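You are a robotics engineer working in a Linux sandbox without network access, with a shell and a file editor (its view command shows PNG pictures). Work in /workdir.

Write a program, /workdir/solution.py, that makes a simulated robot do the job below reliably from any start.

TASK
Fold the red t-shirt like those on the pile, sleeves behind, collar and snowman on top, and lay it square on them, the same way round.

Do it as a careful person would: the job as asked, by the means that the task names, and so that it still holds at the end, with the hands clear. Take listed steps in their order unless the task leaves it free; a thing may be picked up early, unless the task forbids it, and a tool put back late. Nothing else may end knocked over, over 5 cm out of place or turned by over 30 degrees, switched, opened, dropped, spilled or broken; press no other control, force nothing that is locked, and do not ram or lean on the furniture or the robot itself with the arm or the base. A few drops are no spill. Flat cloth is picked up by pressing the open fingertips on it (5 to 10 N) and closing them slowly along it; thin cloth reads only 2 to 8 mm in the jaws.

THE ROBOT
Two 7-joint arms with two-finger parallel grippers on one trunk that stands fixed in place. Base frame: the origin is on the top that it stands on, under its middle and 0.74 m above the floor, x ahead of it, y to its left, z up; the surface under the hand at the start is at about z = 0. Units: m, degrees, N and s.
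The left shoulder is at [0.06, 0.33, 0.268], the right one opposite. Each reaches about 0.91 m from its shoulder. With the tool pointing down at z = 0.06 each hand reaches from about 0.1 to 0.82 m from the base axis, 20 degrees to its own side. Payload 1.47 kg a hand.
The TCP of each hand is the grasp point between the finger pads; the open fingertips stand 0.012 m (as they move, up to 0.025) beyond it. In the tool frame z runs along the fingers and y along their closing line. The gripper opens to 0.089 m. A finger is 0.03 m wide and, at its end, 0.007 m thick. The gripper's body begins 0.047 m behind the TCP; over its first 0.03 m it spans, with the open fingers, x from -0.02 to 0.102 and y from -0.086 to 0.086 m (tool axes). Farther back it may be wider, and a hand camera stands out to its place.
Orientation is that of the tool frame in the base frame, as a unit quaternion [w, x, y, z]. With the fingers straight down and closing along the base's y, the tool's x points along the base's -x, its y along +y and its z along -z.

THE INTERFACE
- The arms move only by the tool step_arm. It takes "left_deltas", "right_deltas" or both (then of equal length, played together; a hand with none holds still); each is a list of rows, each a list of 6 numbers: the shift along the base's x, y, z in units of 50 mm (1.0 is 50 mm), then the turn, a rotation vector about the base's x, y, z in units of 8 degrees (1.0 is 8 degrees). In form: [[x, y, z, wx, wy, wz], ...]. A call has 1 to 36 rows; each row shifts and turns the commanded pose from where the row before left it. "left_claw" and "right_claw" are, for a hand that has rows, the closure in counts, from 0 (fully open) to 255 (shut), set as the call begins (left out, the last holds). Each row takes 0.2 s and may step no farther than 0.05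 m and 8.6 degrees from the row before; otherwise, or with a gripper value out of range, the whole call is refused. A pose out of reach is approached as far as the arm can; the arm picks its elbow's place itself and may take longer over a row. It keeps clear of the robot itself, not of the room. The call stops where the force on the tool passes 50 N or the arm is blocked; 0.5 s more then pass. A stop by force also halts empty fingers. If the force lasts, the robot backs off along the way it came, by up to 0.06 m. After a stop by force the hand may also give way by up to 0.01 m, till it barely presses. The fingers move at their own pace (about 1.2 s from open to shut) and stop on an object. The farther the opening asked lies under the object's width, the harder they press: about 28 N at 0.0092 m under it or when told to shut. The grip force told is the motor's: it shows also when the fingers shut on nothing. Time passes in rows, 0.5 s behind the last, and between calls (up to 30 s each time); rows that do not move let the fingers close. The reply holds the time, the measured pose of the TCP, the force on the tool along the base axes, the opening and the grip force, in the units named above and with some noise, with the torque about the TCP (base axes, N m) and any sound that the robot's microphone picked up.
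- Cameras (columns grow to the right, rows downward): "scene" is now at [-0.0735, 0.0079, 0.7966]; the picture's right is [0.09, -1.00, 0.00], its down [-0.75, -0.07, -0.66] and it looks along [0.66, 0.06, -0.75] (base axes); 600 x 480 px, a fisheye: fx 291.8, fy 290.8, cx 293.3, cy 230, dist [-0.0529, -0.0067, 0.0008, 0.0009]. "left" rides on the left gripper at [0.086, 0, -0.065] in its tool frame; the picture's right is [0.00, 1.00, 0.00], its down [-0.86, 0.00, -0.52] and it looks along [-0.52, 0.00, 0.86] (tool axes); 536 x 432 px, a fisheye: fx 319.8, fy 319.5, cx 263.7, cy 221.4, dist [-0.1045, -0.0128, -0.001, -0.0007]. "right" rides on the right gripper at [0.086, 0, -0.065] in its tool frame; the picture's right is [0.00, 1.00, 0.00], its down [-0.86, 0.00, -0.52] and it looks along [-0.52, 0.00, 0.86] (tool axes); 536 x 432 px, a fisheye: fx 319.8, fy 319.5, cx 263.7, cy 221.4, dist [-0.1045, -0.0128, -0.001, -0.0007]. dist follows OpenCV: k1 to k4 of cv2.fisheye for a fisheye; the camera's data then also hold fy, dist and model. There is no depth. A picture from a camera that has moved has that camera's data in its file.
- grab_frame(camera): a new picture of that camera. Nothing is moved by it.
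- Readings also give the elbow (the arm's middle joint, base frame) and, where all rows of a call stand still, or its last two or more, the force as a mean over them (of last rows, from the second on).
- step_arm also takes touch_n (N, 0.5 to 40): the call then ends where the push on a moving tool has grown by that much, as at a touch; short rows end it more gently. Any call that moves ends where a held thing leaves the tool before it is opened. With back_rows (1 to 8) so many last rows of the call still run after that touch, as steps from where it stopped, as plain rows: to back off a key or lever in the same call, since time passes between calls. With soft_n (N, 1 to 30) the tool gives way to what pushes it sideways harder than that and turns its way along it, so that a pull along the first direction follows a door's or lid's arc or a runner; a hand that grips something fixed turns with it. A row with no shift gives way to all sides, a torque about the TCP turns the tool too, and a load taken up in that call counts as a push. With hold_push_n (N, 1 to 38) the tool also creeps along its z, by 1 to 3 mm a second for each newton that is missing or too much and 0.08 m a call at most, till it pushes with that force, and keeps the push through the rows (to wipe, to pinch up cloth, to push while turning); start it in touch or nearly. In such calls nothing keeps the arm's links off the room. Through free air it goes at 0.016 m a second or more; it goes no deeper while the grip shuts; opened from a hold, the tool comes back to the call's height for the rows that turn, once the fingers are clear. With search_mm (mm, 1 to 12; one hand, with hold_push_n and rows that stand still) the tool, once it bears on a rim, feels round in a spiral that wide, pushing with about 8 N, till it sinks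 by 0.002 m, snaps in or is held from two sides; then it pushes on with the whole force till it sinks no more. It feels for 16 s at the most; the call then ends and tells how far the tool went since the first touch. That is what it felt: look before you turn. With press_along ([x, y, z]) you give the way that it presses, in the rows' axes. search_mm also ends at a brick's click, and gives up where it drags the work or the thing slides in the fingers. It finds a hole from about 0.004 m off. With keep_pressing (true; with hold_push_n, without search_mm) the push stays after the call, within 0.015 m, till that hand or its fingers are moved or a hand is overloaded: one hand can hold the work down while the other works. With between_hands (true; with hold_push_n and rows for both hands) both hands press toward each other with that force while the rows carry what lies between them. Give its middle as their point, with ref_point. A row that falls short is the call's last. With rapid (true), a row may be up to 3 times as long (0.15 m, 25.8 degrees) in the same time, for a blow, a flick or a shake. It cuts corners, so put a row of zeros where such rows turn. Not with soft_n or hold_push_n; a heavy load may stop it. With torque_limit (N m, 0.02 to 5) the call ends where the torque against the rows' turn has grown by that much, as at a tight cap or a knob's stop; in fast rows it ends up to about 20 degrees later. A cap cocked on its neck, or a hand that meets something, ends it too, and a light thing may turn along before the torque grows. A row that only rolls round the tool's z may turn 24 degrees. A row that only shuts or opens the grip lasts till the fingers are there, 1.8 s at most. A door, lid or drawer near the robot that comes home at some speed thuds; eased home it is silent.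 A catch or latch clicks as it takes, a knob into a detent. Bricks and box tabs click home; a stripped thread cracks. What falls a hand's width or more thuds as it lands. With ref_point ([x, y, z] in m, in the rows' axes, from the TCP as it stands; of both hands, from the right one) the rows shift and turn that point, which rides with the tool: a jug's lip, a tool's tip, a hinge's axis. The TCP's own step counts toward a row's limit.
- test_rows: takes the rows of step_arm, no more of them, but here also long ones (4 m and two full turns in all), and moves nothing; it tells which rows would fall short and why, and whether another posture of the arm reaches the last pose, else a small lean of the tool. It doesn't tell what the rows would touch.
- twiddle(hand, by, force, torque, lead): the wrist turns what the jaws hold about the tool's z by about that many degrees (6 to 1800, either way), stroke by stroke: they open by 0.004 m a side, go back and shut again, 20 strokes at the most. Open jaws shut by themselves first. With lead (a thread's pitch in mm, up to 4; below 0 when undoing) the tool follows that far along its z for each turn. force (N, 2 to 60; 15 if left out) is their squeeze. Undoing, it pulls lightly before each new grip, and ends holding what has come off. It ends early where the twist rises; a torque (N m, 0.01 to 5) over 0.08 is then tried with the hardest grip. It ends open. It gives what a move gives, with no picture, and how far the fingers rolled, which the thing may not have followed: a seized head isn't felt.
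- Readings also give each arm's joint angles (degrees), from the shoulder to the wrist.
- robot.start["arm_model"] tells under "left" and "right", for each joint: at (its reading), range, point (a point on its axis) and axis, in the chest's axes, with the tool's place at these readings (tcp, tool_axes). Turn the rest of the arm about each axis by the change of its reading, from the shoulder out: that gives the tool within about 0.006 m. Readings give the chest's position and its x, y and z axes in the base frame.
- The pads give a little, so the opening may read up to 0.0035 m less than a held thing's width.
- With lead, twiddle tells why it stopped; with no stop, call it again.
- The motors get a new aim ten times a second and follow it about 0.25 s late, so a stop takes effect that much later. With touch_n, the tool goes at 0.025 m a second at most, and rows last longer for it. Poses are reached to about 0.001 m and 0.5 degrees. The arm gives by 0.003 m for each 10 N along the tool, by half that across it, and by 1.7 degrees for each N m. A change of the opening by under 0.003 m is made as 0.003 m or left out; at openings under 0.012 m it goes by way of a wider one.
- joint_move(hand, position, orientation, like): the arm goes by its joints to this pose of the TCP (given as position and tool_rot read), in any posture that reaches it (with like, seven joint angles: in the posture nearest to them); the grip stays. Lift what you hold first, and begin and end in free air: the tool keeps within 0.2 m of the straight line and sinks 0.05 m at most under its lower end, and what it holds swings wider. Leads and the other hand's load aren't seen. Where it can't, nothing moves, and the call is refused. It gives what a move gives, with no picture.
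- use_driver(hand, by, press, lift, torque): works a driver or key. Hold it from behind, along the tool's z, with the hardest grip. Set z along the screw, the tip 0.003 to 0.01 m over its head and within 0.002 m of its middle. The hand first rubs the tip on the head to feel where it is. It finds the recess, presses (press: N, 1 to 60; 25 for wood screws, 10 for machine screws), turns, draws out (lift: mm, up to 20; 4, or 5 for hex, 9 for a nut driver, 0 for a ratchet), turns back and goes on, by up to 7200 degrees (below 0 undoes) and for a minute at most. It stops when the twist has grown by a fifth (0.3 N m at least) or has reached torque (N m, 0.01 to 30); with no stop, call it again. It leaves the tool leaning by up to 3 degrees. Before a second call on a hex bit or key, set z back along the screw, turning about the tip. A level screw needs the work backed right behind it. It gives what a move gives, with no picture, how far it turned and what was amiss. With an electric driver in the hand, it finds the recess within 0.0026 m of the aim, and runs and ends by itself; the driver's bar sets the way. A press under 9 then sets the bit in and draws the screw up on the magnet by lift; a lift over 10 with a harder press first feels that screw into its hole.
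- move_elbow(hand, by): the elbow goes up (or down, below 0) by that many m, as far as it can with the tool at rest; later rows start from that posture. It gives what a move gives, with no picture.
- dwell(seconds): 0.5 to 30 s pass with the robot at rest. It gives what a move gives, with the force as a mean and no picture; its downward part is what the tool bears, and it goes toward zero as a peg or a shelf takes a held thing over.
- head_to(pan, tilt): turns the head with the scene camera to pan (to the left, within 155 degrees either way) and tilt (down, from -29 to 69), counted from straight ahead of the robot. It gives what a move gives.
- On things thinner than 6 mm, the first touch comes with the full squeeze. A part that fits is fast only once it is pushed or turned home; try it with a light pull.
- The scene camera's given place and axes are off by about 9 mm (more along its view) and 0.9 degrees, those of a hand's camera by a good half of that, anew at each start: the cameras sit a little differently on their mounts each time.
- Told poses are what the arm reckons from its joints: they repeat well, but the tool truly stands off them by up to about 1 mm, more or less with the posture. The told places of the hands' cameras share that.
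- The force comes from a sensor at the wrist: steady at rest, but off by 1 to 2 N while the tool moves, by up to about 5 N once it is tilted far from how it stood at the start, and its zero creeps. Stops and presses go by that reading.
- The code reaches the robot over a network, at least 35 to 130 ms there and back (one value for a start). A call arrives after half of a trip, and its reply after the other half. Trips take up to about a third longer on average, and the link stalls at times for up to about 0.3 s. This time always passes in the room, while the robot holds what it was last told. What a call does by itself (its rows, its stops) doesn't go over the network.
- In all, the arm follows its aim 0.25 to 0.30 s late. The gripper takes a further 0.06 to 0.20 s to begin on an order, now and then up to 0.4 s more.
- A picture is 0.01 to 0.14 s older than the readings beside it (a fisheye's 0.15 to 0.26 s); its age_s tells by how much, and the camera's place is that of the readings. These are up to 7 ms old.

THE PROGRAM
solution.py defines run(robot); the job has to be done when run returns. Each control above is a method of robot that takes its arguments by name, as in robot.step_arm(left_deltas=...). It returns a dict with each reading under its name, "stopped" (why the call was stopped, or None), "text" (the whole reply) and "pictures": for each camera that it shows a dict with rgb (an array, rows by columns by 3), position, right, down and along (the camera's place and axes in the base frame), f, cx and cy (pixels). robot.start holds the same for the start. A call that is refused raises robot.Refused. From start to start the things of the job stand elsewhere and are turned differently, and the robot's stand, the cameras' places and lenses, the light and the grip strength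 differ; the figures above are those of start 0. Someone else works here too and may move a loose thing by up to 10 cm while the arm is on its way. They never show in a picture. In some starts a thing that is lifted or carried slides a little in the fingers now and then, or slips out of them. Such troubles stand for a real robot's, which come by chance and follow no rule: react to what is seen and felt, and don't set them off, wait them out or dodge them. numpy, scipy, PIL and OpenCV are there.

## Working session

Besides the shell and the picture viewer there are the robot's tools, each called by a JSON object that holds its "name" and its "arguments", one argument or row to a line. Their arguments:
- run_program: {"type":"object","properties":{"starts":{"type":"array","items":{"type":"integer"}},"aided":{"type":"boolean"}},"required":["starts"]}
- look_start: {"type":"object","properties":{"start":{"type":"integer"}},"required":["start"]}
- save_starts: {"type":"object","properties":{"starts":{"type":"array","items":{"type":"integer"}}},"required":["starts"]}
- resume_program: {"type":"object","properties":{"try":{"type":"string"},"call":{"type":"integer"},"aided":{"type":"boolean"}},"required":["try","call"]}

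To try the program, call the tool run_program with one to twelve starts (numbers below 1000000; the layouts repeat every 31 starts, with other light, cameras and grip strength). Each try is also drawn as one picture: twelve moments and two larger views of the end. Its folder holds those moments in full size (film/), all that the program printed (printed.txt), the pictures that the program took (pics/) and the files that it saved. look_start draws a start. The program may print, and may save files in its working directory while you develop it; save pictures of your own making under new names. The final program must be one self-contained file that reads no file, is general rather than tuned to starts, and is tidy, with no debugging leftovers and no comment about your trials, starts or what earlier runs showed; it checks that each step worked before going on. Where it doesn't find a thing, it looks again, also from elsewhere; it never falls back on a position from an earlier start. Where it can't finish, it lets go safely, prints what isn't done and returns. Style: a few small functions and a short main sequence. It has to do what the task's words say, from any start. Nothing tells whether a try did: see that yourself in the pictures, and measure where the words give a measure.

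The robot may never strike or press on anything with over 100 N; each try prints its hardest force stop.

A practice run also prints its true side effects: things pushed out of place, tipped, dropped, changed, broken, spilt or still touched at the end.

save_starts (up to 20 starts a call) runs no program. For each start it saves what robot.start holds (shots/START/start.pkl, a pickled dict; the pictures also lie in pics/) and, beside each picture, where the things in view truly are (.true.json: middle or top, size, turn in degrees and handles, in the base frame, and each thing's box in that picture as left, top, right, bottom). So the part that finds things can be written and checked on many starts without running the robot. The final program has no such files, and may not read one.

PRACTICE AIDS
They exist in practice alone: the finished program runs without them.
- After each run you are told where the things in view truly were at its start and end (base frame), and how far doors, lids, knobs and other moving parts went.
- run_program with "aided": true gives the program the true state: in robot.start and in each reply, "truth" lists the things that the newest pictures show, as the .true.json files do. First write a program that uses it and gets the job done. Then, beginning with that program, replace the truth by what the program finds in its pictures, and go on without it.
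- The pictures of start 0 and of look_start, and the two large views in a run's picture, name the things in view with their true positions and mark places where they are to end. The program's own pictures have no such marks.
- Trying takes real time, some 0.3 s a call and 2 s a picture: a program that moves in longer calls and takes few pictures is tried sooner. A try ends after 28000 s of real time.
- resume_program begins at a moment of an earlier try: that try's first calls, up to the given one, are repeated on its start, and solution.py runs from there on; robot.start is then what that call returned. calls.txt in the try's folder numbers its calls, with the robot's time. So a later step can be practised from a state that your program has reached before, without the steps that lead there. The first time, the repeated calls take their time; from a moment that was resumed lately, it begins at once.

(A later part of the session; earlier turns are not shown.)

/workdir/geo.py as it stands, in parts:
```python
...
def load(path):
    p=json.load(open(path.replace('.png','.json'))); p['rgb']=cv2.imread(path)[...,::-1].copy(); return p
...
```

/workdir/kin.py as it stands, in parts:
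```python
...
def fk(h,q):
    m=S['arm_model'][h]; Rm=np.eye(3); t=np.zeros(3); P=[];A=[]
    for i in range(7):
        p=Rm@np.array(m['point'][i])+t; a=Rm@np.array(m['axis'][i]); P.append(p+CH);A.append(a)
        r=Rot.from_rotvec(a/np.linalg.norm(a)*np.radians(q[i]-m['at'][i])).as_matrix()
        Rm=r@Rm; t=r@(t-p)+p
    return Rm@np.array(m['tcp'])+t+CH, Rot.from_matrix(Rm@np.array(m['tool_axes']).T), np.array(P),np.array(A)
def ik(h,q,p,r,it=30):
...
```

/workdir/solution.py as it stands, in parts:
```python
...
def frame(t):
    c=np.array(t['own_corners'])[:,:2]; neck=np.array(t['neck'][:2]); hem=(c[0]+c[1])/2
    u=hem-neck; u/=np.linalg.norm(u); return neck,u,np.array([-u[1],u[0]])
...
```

```bash
cd /workdir; cat > sol.py <<'E'
"""Fold the red t-shirt and lay it square on the pile."""
from dataclasses import dataclass, replace

import cv2
import numpy as np
from scipy import ndimage
from scipy.spatial.transform import Rotation

HANDS = ("left", "right")
SHOULDER = {"left": np.array([0.06, 0.33, 0.268]), "right": np.array([0.06, -0.33, 0.268])}
CAMERA_IN_TOOL = np.array([0.086, 0.0, -0.065])
CELL = 0.001
P = dict(crease=0.0, turn=0.03, far_roll=30, near_roll=12, rel_z=0.05, rel_v=0.033, mid=0.008, grip_v=0.027, tilt=30,
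         hover_roll=55, hover_u=0.01, end_roll=35, end_u=0.004, end_z=0.045, claw1=135, claw2=120, dip=0.175, arc=0.18)


class Trouble(Exception):
    """A step did not work."""


# ---------------------------------------------------------------- geometry

@dataclass
class Garment:
    """An outline seen from above; u runs from the collar to the hem or fold, v to the left of that."""
    centre: np.ndarray
    yaw: float
    length: float = 0.0
    width: float = 0.0
    span: float = 0.0
    ragged: float = 0.0
    motif: np.ndarray = None
    top: float = 0.0

    def at(self, u, v, z=0.0):
        c, s = np.cos(np.radians(self.yaw)), np.sin(np.radians(self.yaw))
        return np.array([self.centre[0] + c * u - s * v, self.centre[1] + s * u + c * v, z])

    def local(self, points):
        c, s = np.cos(np.radians(self.yaw)), np.sin(np.radians(self.yaw))
        return (np.asarray(points)[..., :2] - self.centre) @ np.array([[c, -s], [s, c]])


def wrap(angle):
    return (angle + 180) % 360 - 180


def tool(heading, tilt=0.0, roll=0.0):
    """Fingers down, camera side toward heading; tilt points them that way, roll to the left of it."""
    return Rotation.from_euler("ZXYX", [heading, roll, -tilt, 180], degrees=True)


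def stretch(hand, pose):
    """Distance from the shoulder to the wrist at a pose of the tool."""
    along = pose[1].apply([0, 0, 1])
    gap = SHOULDER[hand] - (pose[0] - 0.247 * along)
    return np.hypot(np.linalg.norm(np.cross(gap, along)) - 0.076, gap @ along)


# ---------------------------------------------------------------- seeing

def project(picture, points):
    """Pixels of base-frame points in a fisheye picture."""
    rays = points - picture["position"]
    x, y, z = (rays @ picture[axis] for axis in ("right", "down", "along"))
    radius = np.hypot(x, y) + 1e-9
    angle = np.arctan2(radius, z)
    bent = angle * (1 + sum(k * angle ** (2 * i + 2) for i, k in enumerate(picture["dist"])))
    return picture["cx"] + picture["f"] * bent * x / radius, picture["cy"] + picture["fy"] * bent * y / radius


def outline(points, motif, yaw):
    """Fit a mirror axis to the points of a garment, starting from a rough yaw."""
    shape = Garment(points.mean(axis=0), yaw, motif=motif)
    for _ in range(4):
        u, v = shape.local(points).T
        stations = np.linspace(u.min() + 0.2 * np.ptp(u), u.max() - 0.08 * np.ptp(u), 30)
        cuts = [v[np.abs(u - station) < 2 * CELL] for station in stations]
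        low, high = np.array([(cut.min(), cut.max()) for cut in cuts]).T
        width = np.median((high - low)[stations > 0])
        plain = np.abs(high - low - width) <= max(0.01, np.median(np.abs(high - low - width)))
        slope, offset = np.polyfit(stations[plain], (low + high)[plain] / 2, 1)
        far = np.median([u[np.abs(v - k * width) < 2 * CELL].max() for k in np.linspace(-0.3, 0.3, 7)])
        shape = replace(shape, centre=shape.at((u.min() + far) / 2, offset)[:2], length=far - u.min(),
                        yaw=wrap(shape.yaw + np.degrees(np.arctan(slope))), width=width, span=np.ptp(v),
                        ragged=np.abs(v).max() - width / 2)
    return shape


def garments(picture, z, around, reach=0.36):
    """Every red garment with a snowman on top, taken to lie at height z."""
    steps = np.arange(-reach, reach, CELL)
    ground = np.stack(np.meshgrid(around[0] + steps, around[1] + steps, [z], indexing="ij"), -1)[:, :, 0]
    column, row = project(picture, ground)
    view = cv2.remap(picture["rgb"], column.astype(np.float32), row.astype(np.float32), cv2.INTER_LINEAR)
    r, g, b = cv2.GaussianBlur(view.astype(np.float32), (0, 0), 1).transpose(2, 0, 1)
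    red = ndimage.binary_opening((r > 1.45 * g) & (r > 1.3 * b) & (r > 25), iterations=2)
    labels, count = ndimage.label(red)
    found = []
    for label in 1 + np.flatnonzero(np.bincount(labels.ravel())[1:] * CELL ** 2 > 0.01):
        body = ndimage.binary_fill_holes(labels == label)
        holes, count = ndimage.label(body & ~red)
        if not count:
            continue
        snowman = ndimage.binary_fill_holes(holes == 1 + np.bincount(holes.ravel())[1:].argmax())
        earmuffs = snowman & (g > 1.2 * r) & (g > 1.1 * b)
        if snowman.sum() * CELL ** 2 < 0.002 or earmuffs.sum() < 10:
            continue
        motif = ground[snowman][:, :2].mean(axis=0)
        axis = np.linalg.eigh(np.cov(ground[snowman][:, :2].T))[1][:, 1]
        axis *= np.sign(axis @ (motif - ground[earmuffs][:, :2].mean(axis=0)))
        found.append(replace(outline(ground[body][:, :2], motif, np.degrees(np.arctan2(axis[1], axis[0]))), top=z))
    return found


# ---------------------------------------------------------------- moving

class Rig:
    """The robot with its latest readings."""

    def __init__(self, robot):
        self.robot, self.now = robot, robot.start
        self.bias = np.zeros(2)

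    def call(self, name, **arguments):
        self.now = getattr(self.robot, name)(**arguments)
        return self.now

    def pose(self, hand):
        return np.array(self.now[hand + "_position"]), Rotation.from_quat(self.now[hand + "_tool_rot"], scalar_first=True)

    def picture(self, camera):
        return self.call("grab_frame", camera=camera)["pictures"][camera]

    def move(self, *poses, step=0.04, claw=None):
        """Go through poses, each a dict from hand to (position, rotation)."""
        last = {hand: self.pose(hand) for hand in poses[0]}
        rows = {hand: [] for hand in last}
        for pose in poses:
            legs = {hand: (pose[hand][0] - last[hand][0], (pose[hand][1] * last[hand][1].inv()).as_rotvec(degrees=True))
                    for hand in last}
            count = 1 + int(max(max(np.linalg.norm(a) / step, np.linalg.norm(b) / 8) for a, b in legs.values()))
            for hand, (shift, turn) in legs.items():
                rows[hand] += [(np.r_[shift / 0.05, turn / 8] / count).tolist()] * count
            last = pose
        claws = {} if claw is None else {hand + "_claw": claw for hand in rows}
        for first in range(0, len(next(iter(rows.values()))), 36):
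            self.call("step_arm", **{hand + "_deltas": rows[hand][first:first + 36] for hand in rows}, **claws)
            if self.now["stopped"]:
                raise Trouble(self.now["stopped"])
        if max(np.linalg.norm(self.pose(hand)[0] - last[hand][0]) for hand in last) > 0.015:
            raise Trouble("a hand fell short of its aim")

    def stay(self, rows, claw=None, **options):
        claws = {} if claw is None else {hand + "_claw": claw for hand in HANDS}
        self.call("step_arm", **{hand + "_deltas": [[0] * 6] * rows for hand in HANDS}, **claws, **options)

    def elbow_up(self, hand, position, heading, tilt=0.0, roll=0.0):
        """Go by the joints to a pose, in the posture that has the elbow above the arm's line."""
        sign = -1 if hand == "left" else 1
        rotation = tool(heading, tilt, roll)
        reach = position - 0.247 * rotation.apply([0, 0, 1]) - SHOULDER[hand]
        bearing = np.degrees(np.arctan2(reach[1], reach[0]))
        self.call("joint_move", hand=hand, position=list(map(float, position)),
                  orientation=rotation.as_quat(scalar_first=True).tolist(),
                  like=[sign * bearing, -25, 0, 130, 0, 75, wrap(sign * (bearing - heading))])
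        if self.now["stopped"]:
            raise Trouble(self.now["stopped"])

    def pinch(self):
        self.stay(5, hold_push_n=7, press_along=[0, 0, -1])
        self.stay(1, claw=255, hold_push_n=7, press_along=[0, 0, -1])
        self.check_hold()

    def check_hold(self):
        if min(self.now[hand + "_gripper_width"] for hand in HANDS) < 0.0015:
            raise Trouble("a hand holds no cloth")


# ---------------------------------------------------------------- looking

def view_from_above(rig, place, height, heading=90, roll=0):
    """A picture by the left hand's camera from above a place."""
    position = np.r_[place[:2], height] - tool(heading, 20, roll).apply(CAMERA_IN_TOOL)
    rig.elbow_up("left", position, heading, 20, roll)
    rig.call("dwell", seconds=0.5)
    picture = rig.picture("left")
    return dict(picture, position=picture["position"] - np.r_[rig.bias, 0])


def nearest(found, place):
    if not found:
        raise Trouble("no shirt with a snowman in view")
    return min(found, key=lambda shape: np.linalg.norm(shape.centre - place[:2]))


def find_shirt(rig, place):
    rig.bias = np.zeros(2)
    first = nearest(garments(view_from_above(rig, place, 0.48, -90), 0.003, place), place)
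    second = nearest(garments(view_from_above(rig, place, 0.48, 90), 0.003, place), place)
    rig.bias = (second.centre - first.centre) / 2
    return replace(second, centre=second.centre - rig.bias, motif=second.motif - rig.bias)


def find_pile(rig, place):
    pictures = [view_from_above(rig, place + shift, 0.44, roll=20) for shift in ([0.06, -0.14], [0.04, 0.0])]
    motifs = [nearest(garments(picture, 0.05, place, 0.25), place).motif for picture in pictures]
    slopes = [(motif - picture["position"][:2]) / (0.05 - picture["position"][2]) for motif, picture in zip(motifs, pictures)]
    spread = slopes[0] - slopes[1]
    top = 0.05 + (motifs[1] - motifs[0]) @ spread / (spread @ spread)
    return replace(nearest(garments(pictures[1], top - 0.008, place, 0.25), place), top=top)


# ---------------------------------------------------------------- folding

def fold_sides(rig, shirt, pile):
    """Lift the shirt by its right fold line and lay it down in a Z, so that both sides end beneath it."""
    def bar(frame, v, z, lean=0.0):
        return {"right": (frame.at(0.055 - shirt.length / 2, v, z), tool(frame.yaw, -15, P["near_roll"] * lean)),
                "left": (frame.at(shirt.length / 2 - 0.03, v, z), tool(frame.yaw, 0, P["far_roll"] * lean))}

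    crease = -pile.width / 2 - P["crease"]
    hang = shirt.span / 2 - crease
    turn = pile.width + P["turn"]
    bed = Garment(np.array([0.272, 0.0]), 0.0)
    edge = pile.width / 2 + 0.013
    rig.move({"left": bar(shirt, 0.05, 0.2)["left"]})
    rig.move(bar(shirt, crease, 0.12), bar(shirt, crease, 0.034), claw=P["claw1"])
    rig.pinch()
    rig.move(bar(shirt, crease, 0.05), bar(shirt, crease + 0.03, 0.12), step=0.025)
    rig.move(bar(bed, -0.02, 0.25), bar(bed, edge - 0.15, hang + 0.03), step=0.025)
    rig.check_hold()
    rig.move(bar(bed, edge - 0.14, hang), bar(bed, edge, turn), step=0.015)
    rig.move(bar(bed, edge - 0.095, 0.125, 1), bar(bed, edge - turn + P["rel_v"], P["rel_z"], 1), step=0.015)
    rig.check_hold()
    rig.stay(1, claw=170)
    rig.move(bar(bed, edge - turn + P["rel_v"] - 0.015, 0.085, 1), bar(bed, edge - turn + P["rel_v"], 0.16), step=0.025)
    return bed


def fold_onto_pile(rig, strip, pile):
    """Lift the strip by its middle, so that its halves hang together, and lay it on the pile."""
    side = strip.width / 2 - P["grip_v"]

    def bar(frame, u, z, roll=0.0):
        right = frame.at(u, -side, z + 0.003)
        rolls = [r for r in np.arange(roll, -31, -1.0) if stretch("right", (right, tool(frame.yaw + 90, P["tilt"], r))) < 0.63]
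        if not rolls:
            raise Trouble("the pile is out of the right hand's reach")
        return {"left": (frame.at(u, side, z), tool(frame.yaw + 90, -5, roll)),
                "right": (right, tool(frame.yaw + 90, P["tilt"], rolls[0]))}

    def between(share):
        return Garment(strip.centre + share * (pile.centre - strip.centre), strip.yaw + share * wrap(pile.yaw - strip.yaw))

    half, back, end = strip.length / 2, P["hover_u"] - pile.length / 2, pile.length / 2 - P["end_u"]
    carry = pile.top + half + 0.02
    rig.move({"left": (strip.at(0, side + 0.05, 0.2), tool(strip.yaw + 90, -5)),
              "right": (strip.at(0, -side - 0.03, 0.2), tool(strip.yaw + 90, P["tilt"]))}, claw=P["claw2"])
    rig.move(bar(strip, P["mid"], 0.12), bar(strip, P["mid"], 0.04))
    rig.pinch()
    rig.move(bar(strip, P["mid"], 0.12), bar(strip, P["mid"], carry), step=0.02)
    rig.check_hold()
    rig.move(bar(between(0.4), 0, carry, 0.5 * P["hover_roll"]), bar(between(0.8), back / 2, carry, P["hover_roll"]),
             bar(pile, back, carry, P["hover_roll"]), step=0.025)
    rig.check_hold()
    rig.move(bar(pile, back, pile.top + P["dip"], P["hover_roll"]), step=0.012)
    arc = [bar(pile, back + (end - back) * np.sin(a), pile.top + P["end_z"] + (P["arc"] - P["end_z"]) * np.cos(a),
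               P["hover_roll"] + (P["end_roll"] - P["hover_roll"]) * np.sin(a)) for a in np.radians([20, 40, 60, 90])]
    rig.move(*arc[:2], step=0.012)
    rig.move(*arc[2:], step=0.012)
    rig.check_hold()
    rig.stay(1, claw=170)
    rig.move(bar(pile, end + 0.015, pile.top + 0.085, P["end_roll"]), bar(pile, end, pile.top + 0.15, 20), step=0.02)


def park(rig):
    rig.elbow_up("right", np.array([0.27, -0.22, 0.22]), 0)
    rig.stay(1, claw=0)


def run(robot):
    rig = Rig(robot)
    try:
        rig.call("head_to", pan=10, tilt=65)
        park(rig)
        shirt = find_shirt(rig, np.array([0.27, -0.02]))
        pile = find_pile(rig, np.array([0.31, 0.35]))
        bed = fold_sides(rig, shirt, pile)
        park(rig)
        pile = find_pile(rig, pile.centre)
        strip = nearest(garments(view_from_above(rig, bed.centre, 0.42), 0.012, bed.centre), bed.centre)
        fold_onto_pile(rig, strip, pile)
        rig.move({"right": (np.array([0.35, -0.05, 0.25]), tool(90, 20))})
        rig.stay(1, claw=0)
        result = find_pile(rig, pile.centre)
    except Trouble as trouble:
        print("Not done:", trouble)
E
cat > harness.py <<'E'


# ================= development harness =================
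import time as _time
def log(*a):
    with open('log.txt','a') as f: print(*a,file=f)
def _fmt(g):
    return f"c={np.round(g.centre,3).tolist()} yaw={g.yaw:.1f} L={g.length:.3f} W={g.width:.3f} span={g.span:.3f} rag={g.ragged:.3f} motif={np.round(g.local(g.motif),3).tolist()} top={g.top:.3f}"
class _Spy:
    def __init__(s,r): s.r=r; s.start=r.start; s.Refused=r.Refused; s.n=0; s.snap=False; s.seen=set()
    def truth(s,l):
        for t in l.get('truth',[]):
            if t['name']=='red t-shirt': log('   T',*[f'{k}={t[k]}'.replace(', ',',') for k in t if k not in('name','box','lies_open')])
    def __getattr__(s,name):
        def f(**k):
            s.n+=1
            try: l=getattr(s.r,name)(**k)
            except s.Refused as e: log(s.n,name,'REFUSED',e); raise
            if name=='test_rows': log(s.n,name,l['text']); return l
            if name not in('grab_frame','dwell'):
                log(s.n,name,'t=%.1f'%l['time'],l['stopped'] or '',*[f"| {h[0]} {np.round(l[h+'_position'],3).tolist()} Fz{l[h+'_force'][2]} w{l[h+'_gripper_width']} g{l[h+'_grip_force']} q{np.round(l[h+'_joint angles']).astype(int).tolist()}".replace(', ',',') for h in HANDS])
                for ln in l['text'].split('\n'):
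                    if (':' not in ln or 'hardest' in ln or 'short' in ln or 'row' in ln) and ln not in s.seen: log('    !',ln); s.seen.add(ln)
            if s.snap and name=='step_arm' and max(l[h+'_gripper_width'] for h in HANDS)<0.035:
                for c in s.snap: s.n+=1; m=s.r.grab_frame(camera=c)
                s.truth(m)
            return l
        return f
def _trace(name):
    f=globals()[name]
    def g(*a,**k):
        r=f(*a,**k)
        for x in (r if isinstance(r,(list,tuple)) else [r]):
            if isinstance(x,Garment) and x.motif is not None: log('  ',name,_fmt(x))
        return r
    globals()[name]=g
_run=run
def run(robot):
    t=_time.time(); spy=_Spy(robot)
    key=tuple(robot.start['head pan, tilt'])
    v=dict(COMMON,**VARIANTS.get(KEYS.get(key),{})); log('variant',v)
    spy.snap=v.pop('snap',False)
    for k,x in v.items():
        if 'P' in globals() and k in P: P[k]=x
        else: globals()[k]=x
    for n in TRACE:
        if n in globals(): _trace(n)
    _run(spy)
    if 'after' in globals(): after(spy)
    spy.truth(robot.grab_frame(camera='scene'))
    log('real',round(_time.time()-t))
E
cat > build.py <<'E'
import sys,pickle,glob,os
keys={tuple(pickle.load(open(f,'rb'))['head pan, tilt']):int(f.split('/')[1]) for f in glob.glob('shots/*/start.pkl')}
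cfg=open('cfg.py').read()
open('solution.py','w').write(open('sol.py').read()+open('harness.py').read()+f'KEYS={keys}\n'+cfg)
compile(open('solution.py').read(),'s','exec')
E
cat > cfg.py <<'E'
COMMON=dict(snap=['left'])
VARIANTS={}
TRACE=['nearest','find_shirt','find_pile']
E
python3 build.py
cat > v2.py <<'E'
import sol,pickle,time,numpy as np
from geo import load
exec(open('harness.py').read().split('class _Spy')[0])
for f,z,c in (('runs/007_start2/pics/019_left.png',0.012,(0.27,0)),('runs/008_start2/pics/087_left.png',0.09,(0.28,0.33))):
    p=load(f); p={k:(np.array(v) if isinstance(v,list) else v) for k,v in p.items()}
    t=time.time()
    for g in sol.garments(p,z,c): print(_fmt(g))
    print(time.time()-t)
for i in range(0,31,3):
    p=pickle.load(open(f'shots/{i}/start.pkl','rb'))['pictures']['scene']
    print(i,[_fmt(g)[:70] for g in sol.garments(p,0.02,(0.27,0.1),0.5)])
E
python3 v2.py
cat > k6.py <<'E'
from k3 import *
import sol
def solve(h,pos,heading,tilt=0,roll=0):
    sign=-1 if h=='left' else 1; r=sol.tool(heading,tilt,roll); reach=pos-0.247*r.apply([0,0,1])-sol.SHOULDER[h]; b=np.degrees(np.arctan2(reach[1],reach[0]))
    q,e=ik(h,[sign*b,-25,0,130,0,75,sol.wrap(sign*(b-heading))],pos,r,200); P=fk(h,q)[2]; print(h,pos,heading,q.round(),'%.3f'%e,P[2],P[3]); return q
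solve('right',np.array([.27,-.22,.22]),0)
for pl,h,hd,ro in (((.27,-.02),.48,-90,0),((.27,-.02),.48,90,0),((.27,0),.42,90,0),((.37,.21),.44,90,20),((.35,.35),.44,90,20),((.29,.424),.44,90,20),((.31,.336),.44,90,20),((.31,.2),.44,90,20)):
    solve('left',np.r_[pl,h]-sol.tool(hd,20,ro).apply(sol.CAMERA_IN_TOOL),hd,20,ro)
E
python3 k6.py
```

```text
c=[0.242, -0.016] yaw=4.6 L=0.337 W=0.166 span=0.171 rag=0.003 motif=[-0.061, 0.005] top=0.012
0.1580817699432373
c=[0.287, 0.328] yaw=-8.8 L=0.185 W=0.172 span=0.180 rag=0.004 motif=[-0.002, 0.005] top=0.090
0.0969703197479248
0 ['c=[0.274, -0.021] yaw=5.3 L=0.397 W=0.296 span=0.467 rag=0.086 motif=[', 'c=[0.293, 0.373] yaw=-12.1 L=0.214 W=0.195 span=0.203 rag=0.005 motif=']
3 ['c=[0.238, -0.045] yaw=4.6 L=0.390 W=0.295 span=0.469 rag=0.087 motif=[', 'c=[0.282, 0.361] yaw=-0.6 L=0.216 W=0.189 span=0.197 rag=0.005 motif=[']
6 ['c=[0.246, -0.035] yaw=4.9 L=0.381 W=0.287 span=0.455 rag=0.084 motif=[']
9 ['c=[0.263, -0.023] yaw=5.5 L=0.386 W=0.290 span=0.457 rag=0.084 motif=[', 'c=[0.326, 0.32] yaw=26.3 L=0.220 W=0.174 span=0.180 rag=0.003 motif=[0']
12 ['c=[0.269, -0.038] yaw=5.7 L=0.392 W=0.295 span=0.464 rag=0.086 motif=[']
15 ['c=[0.251, -0.025] yaw=4.9 L=0.385 W=0.289 span=0.458 rag=0.085 motif=[', 'c=[0.285, 0.397] yaw=9.3 L=0.216 W=0.186 span=0.193 rag=0.004 motif=[0']
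18 ['c=[0.255, -0.019] yaw=5.5 L=0.395 W=0.296 span=0.469 rag=0.087 motif=[', 'c=[0.356, 0.305] yaw=-8.8 L=0.223 W=0.196 span=0.202 rag=0.003 motif=[']
21 ['c=[0.266, -0.029] yaw=5.2 L=0.393 W=0.295 span=0.465 rag=0.086 motif=[', 'c=[0.351, 0.285] yaw=2.7 L=0.223 W=0.182 span=0.188 rag=0.003 motif=[0']
24 ['c=[0.265, -0.021] yaw=5.0 L=0.385 W=0.289 span=0.457 rag=0.085 motif=[', 'c=[0.286, 0.397] yaw=27.0 L=0.220 W=0.175 span=0.180 rag=0.003 motif=[']
27 ['c=[0.26, -0.025] yaw=5.1 L=0.394 W=0.296 span=0.467 rag=0.086 motif=[-']
30 ['c=[0.256, -0.021] yaw=5.5 L=0.393 W=0.295 span=0.466 rag=0.086 motif=[', 'c=[0.373, 0.317] yaw=3.5 L=0.224 W=0.187 span=0.194 rag=0.004 motif=[0']Traceback (most recent call last):
  File "/workdir/k6.py", line 6, in <module>
    solve('right',np.array([.27,-.22,.22]),0)
    ~~~~~^^^^^^^^^^^^^^^^^^^^^^^^^^^^^^^^^^^^
  File "/workdir/k6.py", line 4, in solve
    sign=-1 if h=='left' else 1; r=sol.tool(heading,tilt,roll); reach=pos-0.247*r.apply([0,0,1])-sol.SHOULDER[h]; b=np.degrees(np.arctan2(reach[1],reach[0]))
                                   ~~~~~~~~^^^^^^^^^^^^^^^^^^^
  File "/workdir/sol.py", line 50, in tool
    return Rotation.from_euler("ZXYX", [heading, roll, -tilt, 180], degrees=True)
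           ~~~~~~~~~~~~~~~~~~~^^^^^^^^^^^^^^^^^^^^^^^^^^^^^^^^^^^^^^^^^^^^^^^^^^^
  File "scipy/spatial/transform/_rotation.pyx", line 1413, in scipy.spatial.transform._rotation.Rotation.from_euler
ValueError: Expected axis specification to be a non-empty string of upto 3 characters, got ZXYX
```

```bash
cd /workdir && ls && cat sol.py
```

```text
build.py
cfg.py
e1.py
e2.py
e3.py
e4.py
e5.py
geo.py
harness.py
k2.py
k3.py
k4.py
k5.py
k6.py
kin.py
lib.py
mk.sh
mont.py
pics
runs
shots
sol.py
solution.py
start0
tmp
v1.py
v2.py
"""Fold the red t-shirt and lay it square on the pile."""
from dataclasses import dataclass, replace

import cv2
import numpy as np
from scipy import ndimage
from scipy.spatial.transform import Rotation

HANDS = ("left", "right")
SHOULDER = {"left": np.array([0.06, 0.33, 0.268]), "right": np.array([0.06, -0.33, 0.268])}
CAMERA_IN_TOOL = np.array([0.086, 0.0, -0.065])
CELL = 0.001
P = dict(crease=0.0, turn=0.03, far_roll=30, near_roll=12, rel_z=0.05, rel_v=0.033, mid=0.008, grip_v=0.027, tilt=30,
         hover_roll=55, hover_u=0.01, end_roll=35, end_u=0.004, end_z=0.045, claw1=135, claw2=120, dip=0.175, arc=0.18)


class Trouble(Exception):
    """A step did not work."""


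# ---------------------------------------------------------------- geometry

@dataclass
class Garment:
    """An outline seen from above; u runs from the collar to the hem or fold, v to the left of that."""
    centre: np.ndarray
    yaw: float
    length: float = 0.0
    width: float = 0.0
    span: float = 0.0
    ragged: float = 0.0
    motif: np.ndarray = None
    top: float = 0.0

    def at(self, u, v, z=0.0):
        c, s = np.cos(np.radians(self.yaw)), np.sin(np.radians(self.yaw))
        return np.array([self.centre[0] + c * u - s * v, self.centre[1] + s * u + c * v, z])

    def local(self, points):
        c, s = np.cos(np.radians(self.yaw)), np.sin(np.radians(self.yaw))
        return (np.asarray(points)[..., :2] - self.centre) @ np.array([[c, -s], [s, c]])


def wrap(angle):
    return (angle + 180) % 360 - 180


def tool(heading, tilt=0.0, roll=0.0):
    """Fingers down, camera side toward heading; tilt points them that way, roll to the left of it."""
    return Rotation.from_euler("ZXYX", [heading, roll, -tilt, 180], degrees=True)


def stretch(hand, pose):
    """Distance from the shoulder to the wrist at a pose of the tool."""
    along = pose[1].apply([0, 0, 1])
    gap = SHOULDER[hand] - (pose[0] - 0.247 * along)
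    return np.hypot(np.linalg.norm(np.cross(gap, along)) - 0.076, gap @ along)


# ---------------------------------------------------------------- seeing

def project(picture, points):
    """Pixels of base-frame points in a fisheye picture."""
    rays = points - picture["position"]
    x, y, z = (rays @ picture[axis] for axis in ("right", "down", "along"))
    radius = np.hypot(x, y) + 1e-9
    angle = np.arctan2(radius, z)
    bent = angle * (1 + sum(k * angle ** (2 * i + 2) for i, k in enumerate(picture["dist"])))
    return picture["cx"] + picture["f"] * bent * x / radius, picture["cy"] + picture["fy"] * bent * y / radius


def outline(points, motif, yaw):
    """Fit a mirror axis to the points of a garment, starting from a rough yaw."""
    shape = Garment(points.mean(axis=0), yaw, motif=motif)
    for _ in range(4):
        u, v = shape.local(points).T
        stations = np.linspace(u.min() + 0.2 * np.ptp(u), u.max() - 0.08 * np.ptp(u), 30)
        cuts = [v[np.abs(u - station) < 2 * CELL] for station in stations]
        low, high = np.array([(cut.min(), cut.max()) for cut in cuts]).T
        width = np.median((high - low)[stations > 0])
        plain = np.abs(high - low - width) <= max(0.01, np.median(np.abs(high - low - width)))
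        slope, offset = np.polyfit(stations[plain], (low + high)[plain] / 2, 1)
        far = np.median([u[np.abs(v - k * width) < 2 * CELL].max() for k in np.linspace(-0.3, 0.3, 7)])
        shape = replace(shape, centre=shape.at((u.min() + far) / 2, offset)[:2], length=far - u.min(),
                        yaw=wrap(shape.yaw + np.degrees(np.arctan(slope))), width=width, span=np.ptp(v),
                        ragged=np.abs(v).max() - width / 2)
    return shape


def garments(picture, z, around, reach=0.36):
    """Every red garment with a snowman on top, taken to lie at height z."""
    steps = np.arange(-reach, reach, CELL)
    ground = np.stack(np.meshgrid(around[0] + steps, around[1] + steps, [z], indexing="ij"), -1)[:, :, 0]
    column, row = project(picture, ground)
    view = cv2.remap(picture["rgb"], column.astype(np.float32), row.astype(np.float32), cv2.INTER_LINEAR)
    r, g, b = cv2.GaussianBlur(view.astype(np.float32), (0, 0), 1).transpose(2, 0, 1)
    red = ndimage.binary_opening((r > 1.45 * g) & (r > 1.3 * b) & (r > 25), iterations=2)
    labels, count = ndimage.label(red)
    found = []
    for label in 1 + np.flatnonzero(np.bincount(labels.ravel())[1:] * CELL ** 2 > 0.01):
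        body = ndimage.binary_fill_holes(labels == label)
        holes, count = ndimage.label(body & ~red)
        if not count:
            continue
        snowman = ndimage.binary_fill_holes(holes == 1 + np.bincount(holes.ravel())[1:].argmax())
        earmuffs = snowman & (g > 1.2 * r) & (g > 1.1 * b)
        if snowman.sum() * CELL ** 2 < 0.002 or earmuffs.sum() < 10:
            continue
        motif = ground[snowman][:, :2].mean(axis=0)
        axis = np.linalg.eigh(np.cov(ground[snowman][:, :2].T))[1][:, 1]
        axis *= np.sign(axis @ (motif - ground[earmuffs][:, :2].mean(axis=0)))
        found.append(replace(outline(ground[body][:, :2], motif, np.degrees(np.arctan2(axis[1], axis[0]))), top=z))
    return found


# ---------------------------------------------------------------- moving

class Rig:
    """The robot with its latest readings."""

    def __init__(self, robot):
        self.robot, self.now = robot, robot.start
        self.bias = np.zeros(2)

    def call(self, name, **arguments):
        self.now = getattr(self.robot, name)(**arguments)
        return self.now

    def pose(self, hand):
        return np.array(self.now[hand + "_position"]), Rotation.from_quat(self.now[hand + "_tool_rot"], scalar_first=True)

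    def picture(self, camera):
        return self.call("grab_frame", camera=camera)["pictures"][camera]

    def move(self, *poses, step=0.04, claw=None):
        """Go through poses, each a dict from hand to (position, rotation)."""
        last = {hand: self.pose(hand) for hand in poses[0]}
        rows = {hand: [] for hand in last}
        for pose in poses:
            legs = {hand: (pose[hand][0] - last[hand][0], (pose[hand][1] * last[hand][1].inv()).as_rotvec(degrees=True))
                    for hand in last}
            count = 1 + int(max(max(np.linalg.norm(a) / step, np.linalg.norm(b) / 8) for a, b in legs.values()))
            for hand, (shift, turn) in legs.items():
                rows[hand] += [(np.r_[shift / 0.05, turn / 8] / count).tolist()] * count
            last = pose
        claws = {} if claw is None else {hand + "_claw": claw for hand in rows}
        for first in range(0, len(next(iter(rows.values()))), 36):
            self.call("step_arm", **{hand + "_deltas": rows[hand][first:first + 36] for hand in rows}, **claws)
            if self.now["stopped"]:
                raise Trouble(self.now["stopped"])
        if max(np.linalg.norm(self.pose(hand)[0] - last[hand][0]) for hand in last) > 0.015:
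            raise Trouble("a hand fell short of its aim")

    def stay(self, rows, claw=None, **options):
        claws = {} if claw is None else {hand + "_claw": claw for hand in HANDS}
        self.call("step_arm", **{hand + "_deltas": [[0] * 6] * rows for hand in HANDS}, **claws, **options)

    def elbow_up(self, hand, position, heading, tilt=0.0, roll=0.0):
        """Go by the joints to a pose, in the posture that has the elbow above the arm's line."""
        sign = -1 if hand == "left" else 1
        rotation = tool(heading, tilt, roll)
        reach = position - 0.247 * rotation.apply([0, 0, 1]) - SHOULDER[hand]
        bearing = np.degrees(np.arctan2(reach[1], reach[0]))
        self.call("joint_move", hand=hand, position=list(map(float, position)),
                  orientation=rotation.as_quat(scalar_first=True).tolist(),
                  like=[sign * bearing, -25, 0, 130, 0, 75, wrap(sign * (bearing - heading))])
        if self.now["stopped"]:
            raise Trouble(self.now["stopped"])

    def pinch(self):
        self.stay(5, hold_push_n=7, press_along=[0, 0, -1])
        self.stay(1, claw=255, hold_push_n=7, press_along=[0, 0, -1])
        self.check_hold()

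    def check_hold(self):
        if min(self.now[hand + "_gripper_width"] for hand in HANDS) < 0.0015:
            raise Trouble("a hand holds no cloth")


# ---------------------------------------------------------------- looking

def view_from_above(rig, place, height, heading=90, roll=0):
    """A picture by the left hand's camera from above a place."""
    position = np.r_[place[:2], height] - tool(heading, 20, roll).apply(CAMERA_IN_TOOL)
    rig.elbow_up("left", position, heading, 20, roll)
    rig.call("dwell", seconds=0.5)
    picture = rig.picture("left")
    return dict(picture, position=picture["position"] - np.r_[rig.bias, 0])


def nearest(found, place):
    if not found:
        raise Trouble("no shirt with a snowman in view")
    return min(found, key=lambda shape: np.linalg.norm(shape.centre - place[:2]))


def find_shirt(rig, place):
    rig.bias = np.zeros(2)
    first = nearest(garments(view_from_above(rig, place, 0.48, -90), 0.003, place), place)
    second = nearest(garments(view_from_above(rig, place, 0.48, 90), 0.003, place), place)
    rig.bias = (second.centre - first.centre) / 2
    return replace(second, centre=second.centre - rig.bias, motif=second.motif - rig.bias)


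def find_pile(rig, place):
    pictures = [view_from_above(rig, place + shift, 0.44, roll=20) for shift in ([0.06, -0.14], [0.04, 0.0])]
    motifs = [nearest(garments(picture, 0.05, place, 0.25), place).motif for picture in pictures]
    slopes = [(motif - picture["position"][:2]) / (0.05 - picture["position"][2]) for motif, picture in zip(motifs, pictures)]
    spread = slopes[0] - slopes[1]
    top = 0.05 + (motifs[1] - motifs[0]) @ spread / (spread @ spread)
    return replace(nearest(garments(pictures[1], top - 0.008, place, 0.25), place), top=top)


# ---------------------------------------------------------------- folding

def fold_sides(rig, shirt, pile):
    """Lift the shirt by its right fold line and lay it down in a Z, so that both sides end beneath it."""
    def bar(frame, v, z, lean=0.0):
        return {"right": (frame.at(0.055 - shirt.length / 2, v, z), tool(frame.yaw, -15, P["near_roll"] * lean)),
                "left": (frame.at(shirt.length / 2 - 0.03, v, z), tool(frame.yaw, 0, P["far_roll"] * lean))}

    crease = -pile.width / 2 - P["crease"]
    hang = shirt.span / 2 - crease
    turn = pile.width + P["turn"]
    bed = Garment(np.array([0.272, 0.0]), 0.0)
    edge = pile.width / 2 + 0.013
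    rig.move({"left": bar(shirt, 0.05, 0.2)["left"]})
    rig.move(bar(shirt, crease, 0.12), bar(shirt, crease, 0.034), claw=P["claw1"])
    rig.pinch()
    rig.move(bar(shirt, crease, 0.05), bar(shirt, crease + 0.03, 0.12), step=0.025)
    rig.move(bar(bed, -0.02, 0.25), bar(bed, edge - 0.15, hang + 0.03), step=0.025)
    rig.check_hold()
    rig.move(bar(bed, edge - 0.14, hang), bar(bed, edge, turn), step=0.015)
    rig.move(bar(bed, edge - 0.095, 0.125, 1), bar(bed, edge - turn + P["rel_v"], P["rel_z"], 1), step=0.015)
    rig.check_hold()
    rig.stay(1, claw=170)
    rig.move(bar(bed, edge - turn + P["rel_v"] - 0.015, 0.085, 1), bar(bed, edge - turn + P["rel_v"], 0.16), step=0.025)
    return bed


def fold_onto_pile(rig, strip, pile):
    """Lift the strip by its middle, so that its halves hang together, and lay it on the pile."""
    side = strip.width / 2 - P["grip_v"]

    def bar(frame, u, z, roll=0.0):
        right = frame.at(u, -side, z + 0.003)
        rolls = [r for r in np.arange(roll, -31, -1.0) if stretch("right", (right, tool(frame.yaw + 90, P["tilt"], r))) < 0.63]
        if not rolls:
            raise Trouble("the pile is out of the right hand's reach")
        return {"left": (frame.at(u, side, z), tool(frame.yaw + 90, -5, roll)),
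                "right": (right, tool(frame.yaw + 90, P["tilt"], rolls[0]))}

    def between(share):
        return Garment(strip.centre + share * (pile.centre - strip.centre), strip.yaw + share * wrap(pile.yaw - strip.yaw))

    half, back, end = strip.length / 2, P["hover_u"] - pile.length / 2, pile.length / 2 - P["end_u"]
    carry = pile.top + half + 0.02
    rig.move({"left": (strip.at(0, side + 0.05, 0.2), tool(strip.yaw + 90, -5)),
              "right": (strip.at(0, -side - 0.03, 0.2), tool(strip.yaw + 90, P["tilt"]))}, claw=P["claw2"])
    rig.move(bar(strip, P["mid"], 0.12), bar(strip, P["mid"], 0.04))
    rig.pinch()
    rig.move(bar(strip, P["mid"], 0.12), bar(strip, P["mid"], carry), step=0.02)
    rig.check_hold()
    rig.move(bar(between(0.4), 0, carry, 0.5 * P["hover_roll"]), bar(between(0.8), back / 2, carry, P["hover_roll"]),
             bar(pile, back, carry, P["hover_roll"]), step=0.025)
    rig.check_hold()
    rig.move(bar(pile, back, pile.top + P["dip"], P["hover_roll"]), step=0.012)
    arc = [bar(pile, back + (end - back) * np.sin(a), pile.top + P["end_z"] + (P["arc"] - P["end_z"]) * np.cos(a),
               P["hover_roll"] + (P["end_roll"] - P["hover_roll"]) * np.sin(a)) for a in np.radians([20, 40, 60, 90])]
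    rig.move(*arc[:2], step=0.012)
    rig.move(*arc[2:], step=0.012)
    rig.check_hold()
    rig.stay(1, claw=170)
    rig.move(bar(pile, end + 0.015, pile.top + 0.085, P["end_roll"]), bar(pile, end, pile.top + 0.15, 20), step=0.02)


def park(rig):
    rig.elbow_up("right", np.array([0.27, -0.22, 0.22]), 0)
    rig.stay(1, claw=0)


def run(robot):
    rig = Rig(robot)
    try:
        rig.call("head_to", pan=10, tilt=65)
        park(rig)
        shirt = find_shirt(rig, np.array([0.27, -0.02]))
        pile = find_pile(rig, np.array([0.31, 0.35]))
        bed = fold_sides(rig, shirt, pile)
        park(rig)
        pile = find_pile(rig, pile.centre)
        strip = nearest(garments(view_from_above(rig, bed.centre, 0.42), 0.012, bed.centre), bed.centre)
        fold_onto_pile(rig, strip, pile)
        rig.move({"right": (np.array([0.35, -0.05, 0.25]), tool(90, 20))})
        rig.stay(1, claw=0)
        result = find_pile(rig, pile.centre)
    except Trouble as trouble:
        print("Not done:", trouble)
```

```bash
cd /workdir && cat harness.py cfg.py build.py k6.py kin.py k3.py
```

```text
# ================= development harness =================
import time as _time
def log(*a):
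    with open('log.txt','a') as f: print(*a,file=f)
def _fmt(g):
    return f"c={np.round(g.centre,3).tolist()} yaw={g.yaw:.1f} L={g.length:.3f} W={g.width:.3f} span={g.span:.3f} rag={g.ragged:.3f} motif={np.round(g.local(g.motif),3).tolist()} top={g.top:.3f}"
class _Spy:
    def __init__(s,r): s.r=r; s.start=r.start; s.Refused=r.Refused; s.n=0; s.snap=False; s.seen=set()
    def truth(s,l):
        for t in l.get('truth',[]):
            if t['name']=='red t-shirt': log('   T',*[f'{k}={t[k]}'.replace(', ',',') for k in t if k not in('name','box','lies_open')])
    def __getattr__(s,name):
        def f(**k):
            s.n+=1
            try: l=getattr(s.r,name)(**k)
            except s.Refused as e: log(s.n,name,'REFUSED',e); raise
            if name=='test_rows': log(s.n,name,l['text']); return l
            if name not in('grab_frame','dwell'):
                log(s.n,name,'t=%.1f'%l['time'],l['stopped'] or '',*[f"| {h[0]} {np.round(l[h+'_position'],3).tolist()} Fz{l[h+'_force'][2]} w{l[h+'_gripper_width']} g{l[h+'_grip_force']} q{np.round(l[h+'_joint angles']).astype(int).tolist()}".replace(', ',',') for h in HANDS])
                for ln in l['text'].split('\n'):
                    if (':' not in ln or 'hardest' in ln or 'short' in ln or 'row' in ln) and ln not in s.seen: log('    !',ln); s.seen.add(ln)
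            if s.snap and name=='step_arm' and max(l[h+'_gripper_width'] for h in HANDS)<0.035:
                for c in s.snap: s.n+=1; m=s.r.grab_frame(camera=c)
                s.truth(m)
            return l
        return f
def _trace(name):
    f=globals()[name]
    def g(*a,**k):
        r=f(*a,**k)
        for x in (r if isinstance(r,(list,tuple)) else [r]):
            if isinstance(x,Garment) and x.motif is not None: log('  ',name,_fmt(x))
        return r
    globals()[name]=g
_run=run
def run(robot):
    t=_time.time(); spy=_Spy(robot)
    key=tuple(robot.start['head pan, tilt'])
    v=dict(COMMON,**VARIANTS.get(KEYS.get(key),{})); log('variant',v)
    spy.snap=v.pop('snap',False)
    for k,x in v.items():
        if 'P' in globals() and k in P: P[k]=x
        else: globals()[k]=x
    for n in TRACE:
        if n in globals(): _trace(n)
    _run(spy)
    if 'after' in globals(): after(spy)
    spy.truth(robot.grab_frame(camera='scene'))
    log('real',round(_time.time()-t))
COMMON=dict(snap=['left'])
VARIANTS={}
TRACE=['nearest','find_shirt','find_pile']
import sys,pickle,glob,os
keys={tuple(pickle.load(open(f,'rb'))['head pan, tilt']):int(f.split('/')[1]) for f in glob.glob('shots/*/start.pkl')}
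cfg=open('cfg.py').read()
open('solution.py','w').write(open('sol.py').read()+open('harness.py').read()+f'KEYS={keys}\n'+cfg)
compile(open('solution.py').read(),'s','exec')
from k3 import *
import sol
def solve(h,pos,heading,tilt=0,roll=0):
    sign=-1 if h=='left' else 1; r=sol.tool(heading,tilt,roll); reach=pos-0.247*r.apply([0,0,1])-sol.SHOULDER[h]; b=np.degrees(np.arctan2(reach[1],reach[0]))
    q,e=ik(h,[sign*b,-25,0,130,0,75,sol.wrap(sign*(b-heading))],pos,r,200); P=fk(h,q)[2]; print(h,pos,heading,q.round(),'%.3f'%e,P[2],P[3]); return q
solve('right',np.array([.27,-.22,.22]),0)
for pl,h,hd,ro in (((.27,-.02),.48,-90,0),((.27,-.02),.48,90,0),((.27,0),.42,90,0),((.37,.21),.44,90,20),((.35,.35),.44,90,20),((.29,.424),.44,90,20),((.31,.336),.44,90,20),((.31,.2),.44,90,20)):
    solve('left',np.r_[pl,h]-sol.tool(hd,20,ro).apply(sol.CAMERA_IN_TOOL),hd,20,ro)
import numpy as np,pickle
from scipy.spatial.transform import Rotation as Rot
from lib import ori
S=pickle.load(open('/workdir/shots/0/start.pkl','rb'))
CH=np.array([0,0,0.268])
def fk(h,q):
    m=S['arm_model'][h]; Rm=np.eye(3); t=np.zeros(3); P=[];A=[]
    for i in range(7):
        p=Rm@np.array(m['point'][i])+t; a=Rm@np.array(m['axis'][i]); P.append(p+CH);A.append(a)
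        r=Rot.from_rotvec(a/np.linalg.norm(a)*np.radians(q[i]-m['at'][i])).as_matrix()
        Rm=r@Rm; t=r@(t-p)+p
    return Rm@np.array(m['tcp'])+t+CH, Rot.from_matrix(Rm@np.array(m['tool_axes']).T), np.array(P),np.array(A)
def ik(h,q,p,r,it=30):
    q=np.array(q,float)
    for _ in range(it):
        x,rr,P,A=fk(h,q); e=np.r_[p-x,(r*rr.inv()).as_rotvec()*0.3]
        if np.linalg.norm(e)<1e-4: break
        J=np.c_[np.cross(A,x-P),A*0.3].T
        dq=J.T@np.linalg.solve(J@J.T+1e-4*np.eye(6),e); dq*=min(1,0.2/np.abs(dq).max())
        q+=np.degrees(dq)
    return q,np.linalg.norm(e)
if __name__=='__main__':
    np.set_printoptions(precision=3,suppress=True)
    for h,q in [('left',[22.1, -57.1, -24.9, 163.7, -24.8, 62.6, -164.1]),('right',[80.5, 16.3, -43.8, 141.4, 23.5, 29.1, -164.6]),('left',[0]*7),('right',[0]*7)]:
        x,r,P,A=fk(h,q); print(h,x,r.as_quat()); print(np.c_[P,A])
    q=S['left_joint angles']; p0=np.array(S['left_position'])
    for s in np.linspace(0,1,20): q,e=ik('left',q,p0+(np.array([.36,.35,.22])-p0)*s,ori(0))
    print(q)
    q=S['right_joint angles']; p0=np.array(S['right_position'])
    for s in np.linspace(0,1,20): q,e=ik('right',q,p0+(np.array([.36,-.05,.25])-p0)*s,ori(0))
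    print(q)
    for s in np.linspace(0,1,20): q,e=ik('right',q,np.array([.36,-.05,.25])*(1-s)+np.array([.396,-.103,.026])*s,ori(0))
    print(q)
from kin import *
import json
np.set_printoptions(precision=3,suppress=True,linewidth=170)
piles=[]
for i in range(31):
    t=json.load(open(f'shots/{i}/pics/000_scene.true.json'))
    p=max([o for o in t['things'] if o['name'].startswith('folded')],key=lambda o:o['centre'][2]); piles.append((p['centre'][:2],p['yaw']-90))
def follow(h,q,wps,show=False):
    q=np.array(q,float); x,r,_,_=fk(h,q); Q=[];U=[];E=0
    for p,r1 in wps:
        p=np.array(p); rv=(r1*r.inv()).as_rotvec()
        for s in np.linspace(0,1,7)[1:]:
            q,e=ik(h,q,x+(p-x)*s,Rot.from_rotvec(rv*s)*r); Q.append(q); U.append(fk(h,q)[2]); E=max(E,e)
        x,r=p,r1
    return q,np.array(Q),np.array(U),E
if __name__=='__main__':
  qL=follow('left',S['left_joint angles'],[([.45,.1,.2],ori(90)),([.45,.05,.18],ori(185)),([.28,.05,.15],ori(275)),([.28,.05,.03],ori(275))])[0]
  qR=follow('right',S['right_joint angles'],[([.36,-.25,.25],ori(-90)),([.25,-.2,.2],ori(-175)),([.28,-.08,.15],ori(-265)),([.28,-.08,.03],ori(-265))])[0]
  qR2=follow('right',S['right_joint angles'],[([.36,-.25,.25],ori(-85)),([.28,-.08,.03],ori(-85))])[0]
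  print(qL,qR,qR2)
  for i in (1,5,9,10,12,16,24,26):
    c,al=piles[i]; c=np.r_[c,0]; u=np.array([np.cos(np.radians(al)),np.sin(np.radians(al)),0]); v=np.array([-u[1],u[0],0])
    for h,q,sg,yaw in (('left',qL,1,270),('right',qR,-1,90),('right',qR2,-1,270)):
        x,r,_,_=fk(h,q)
        w=[(x+[0,0,.27],r)]+[(c+u*du+v*sg*.065+[0,0,z],ori(al+yaw,v*le)) for du,z,le in ((-0.09,0.30,20),(0,0.17,30),(0.1,0.085,40))]
        q1,Q,U,E=follow(h,q,w)
        print(i,al,h,yaw,'e%.3f'%E,'min',Q.min(0).round(),'max',Q.max(0).round(),'upx %.2f upy %.2f'%(U[:,2:4,0].min(),U[:,2:5,1].max()))
```

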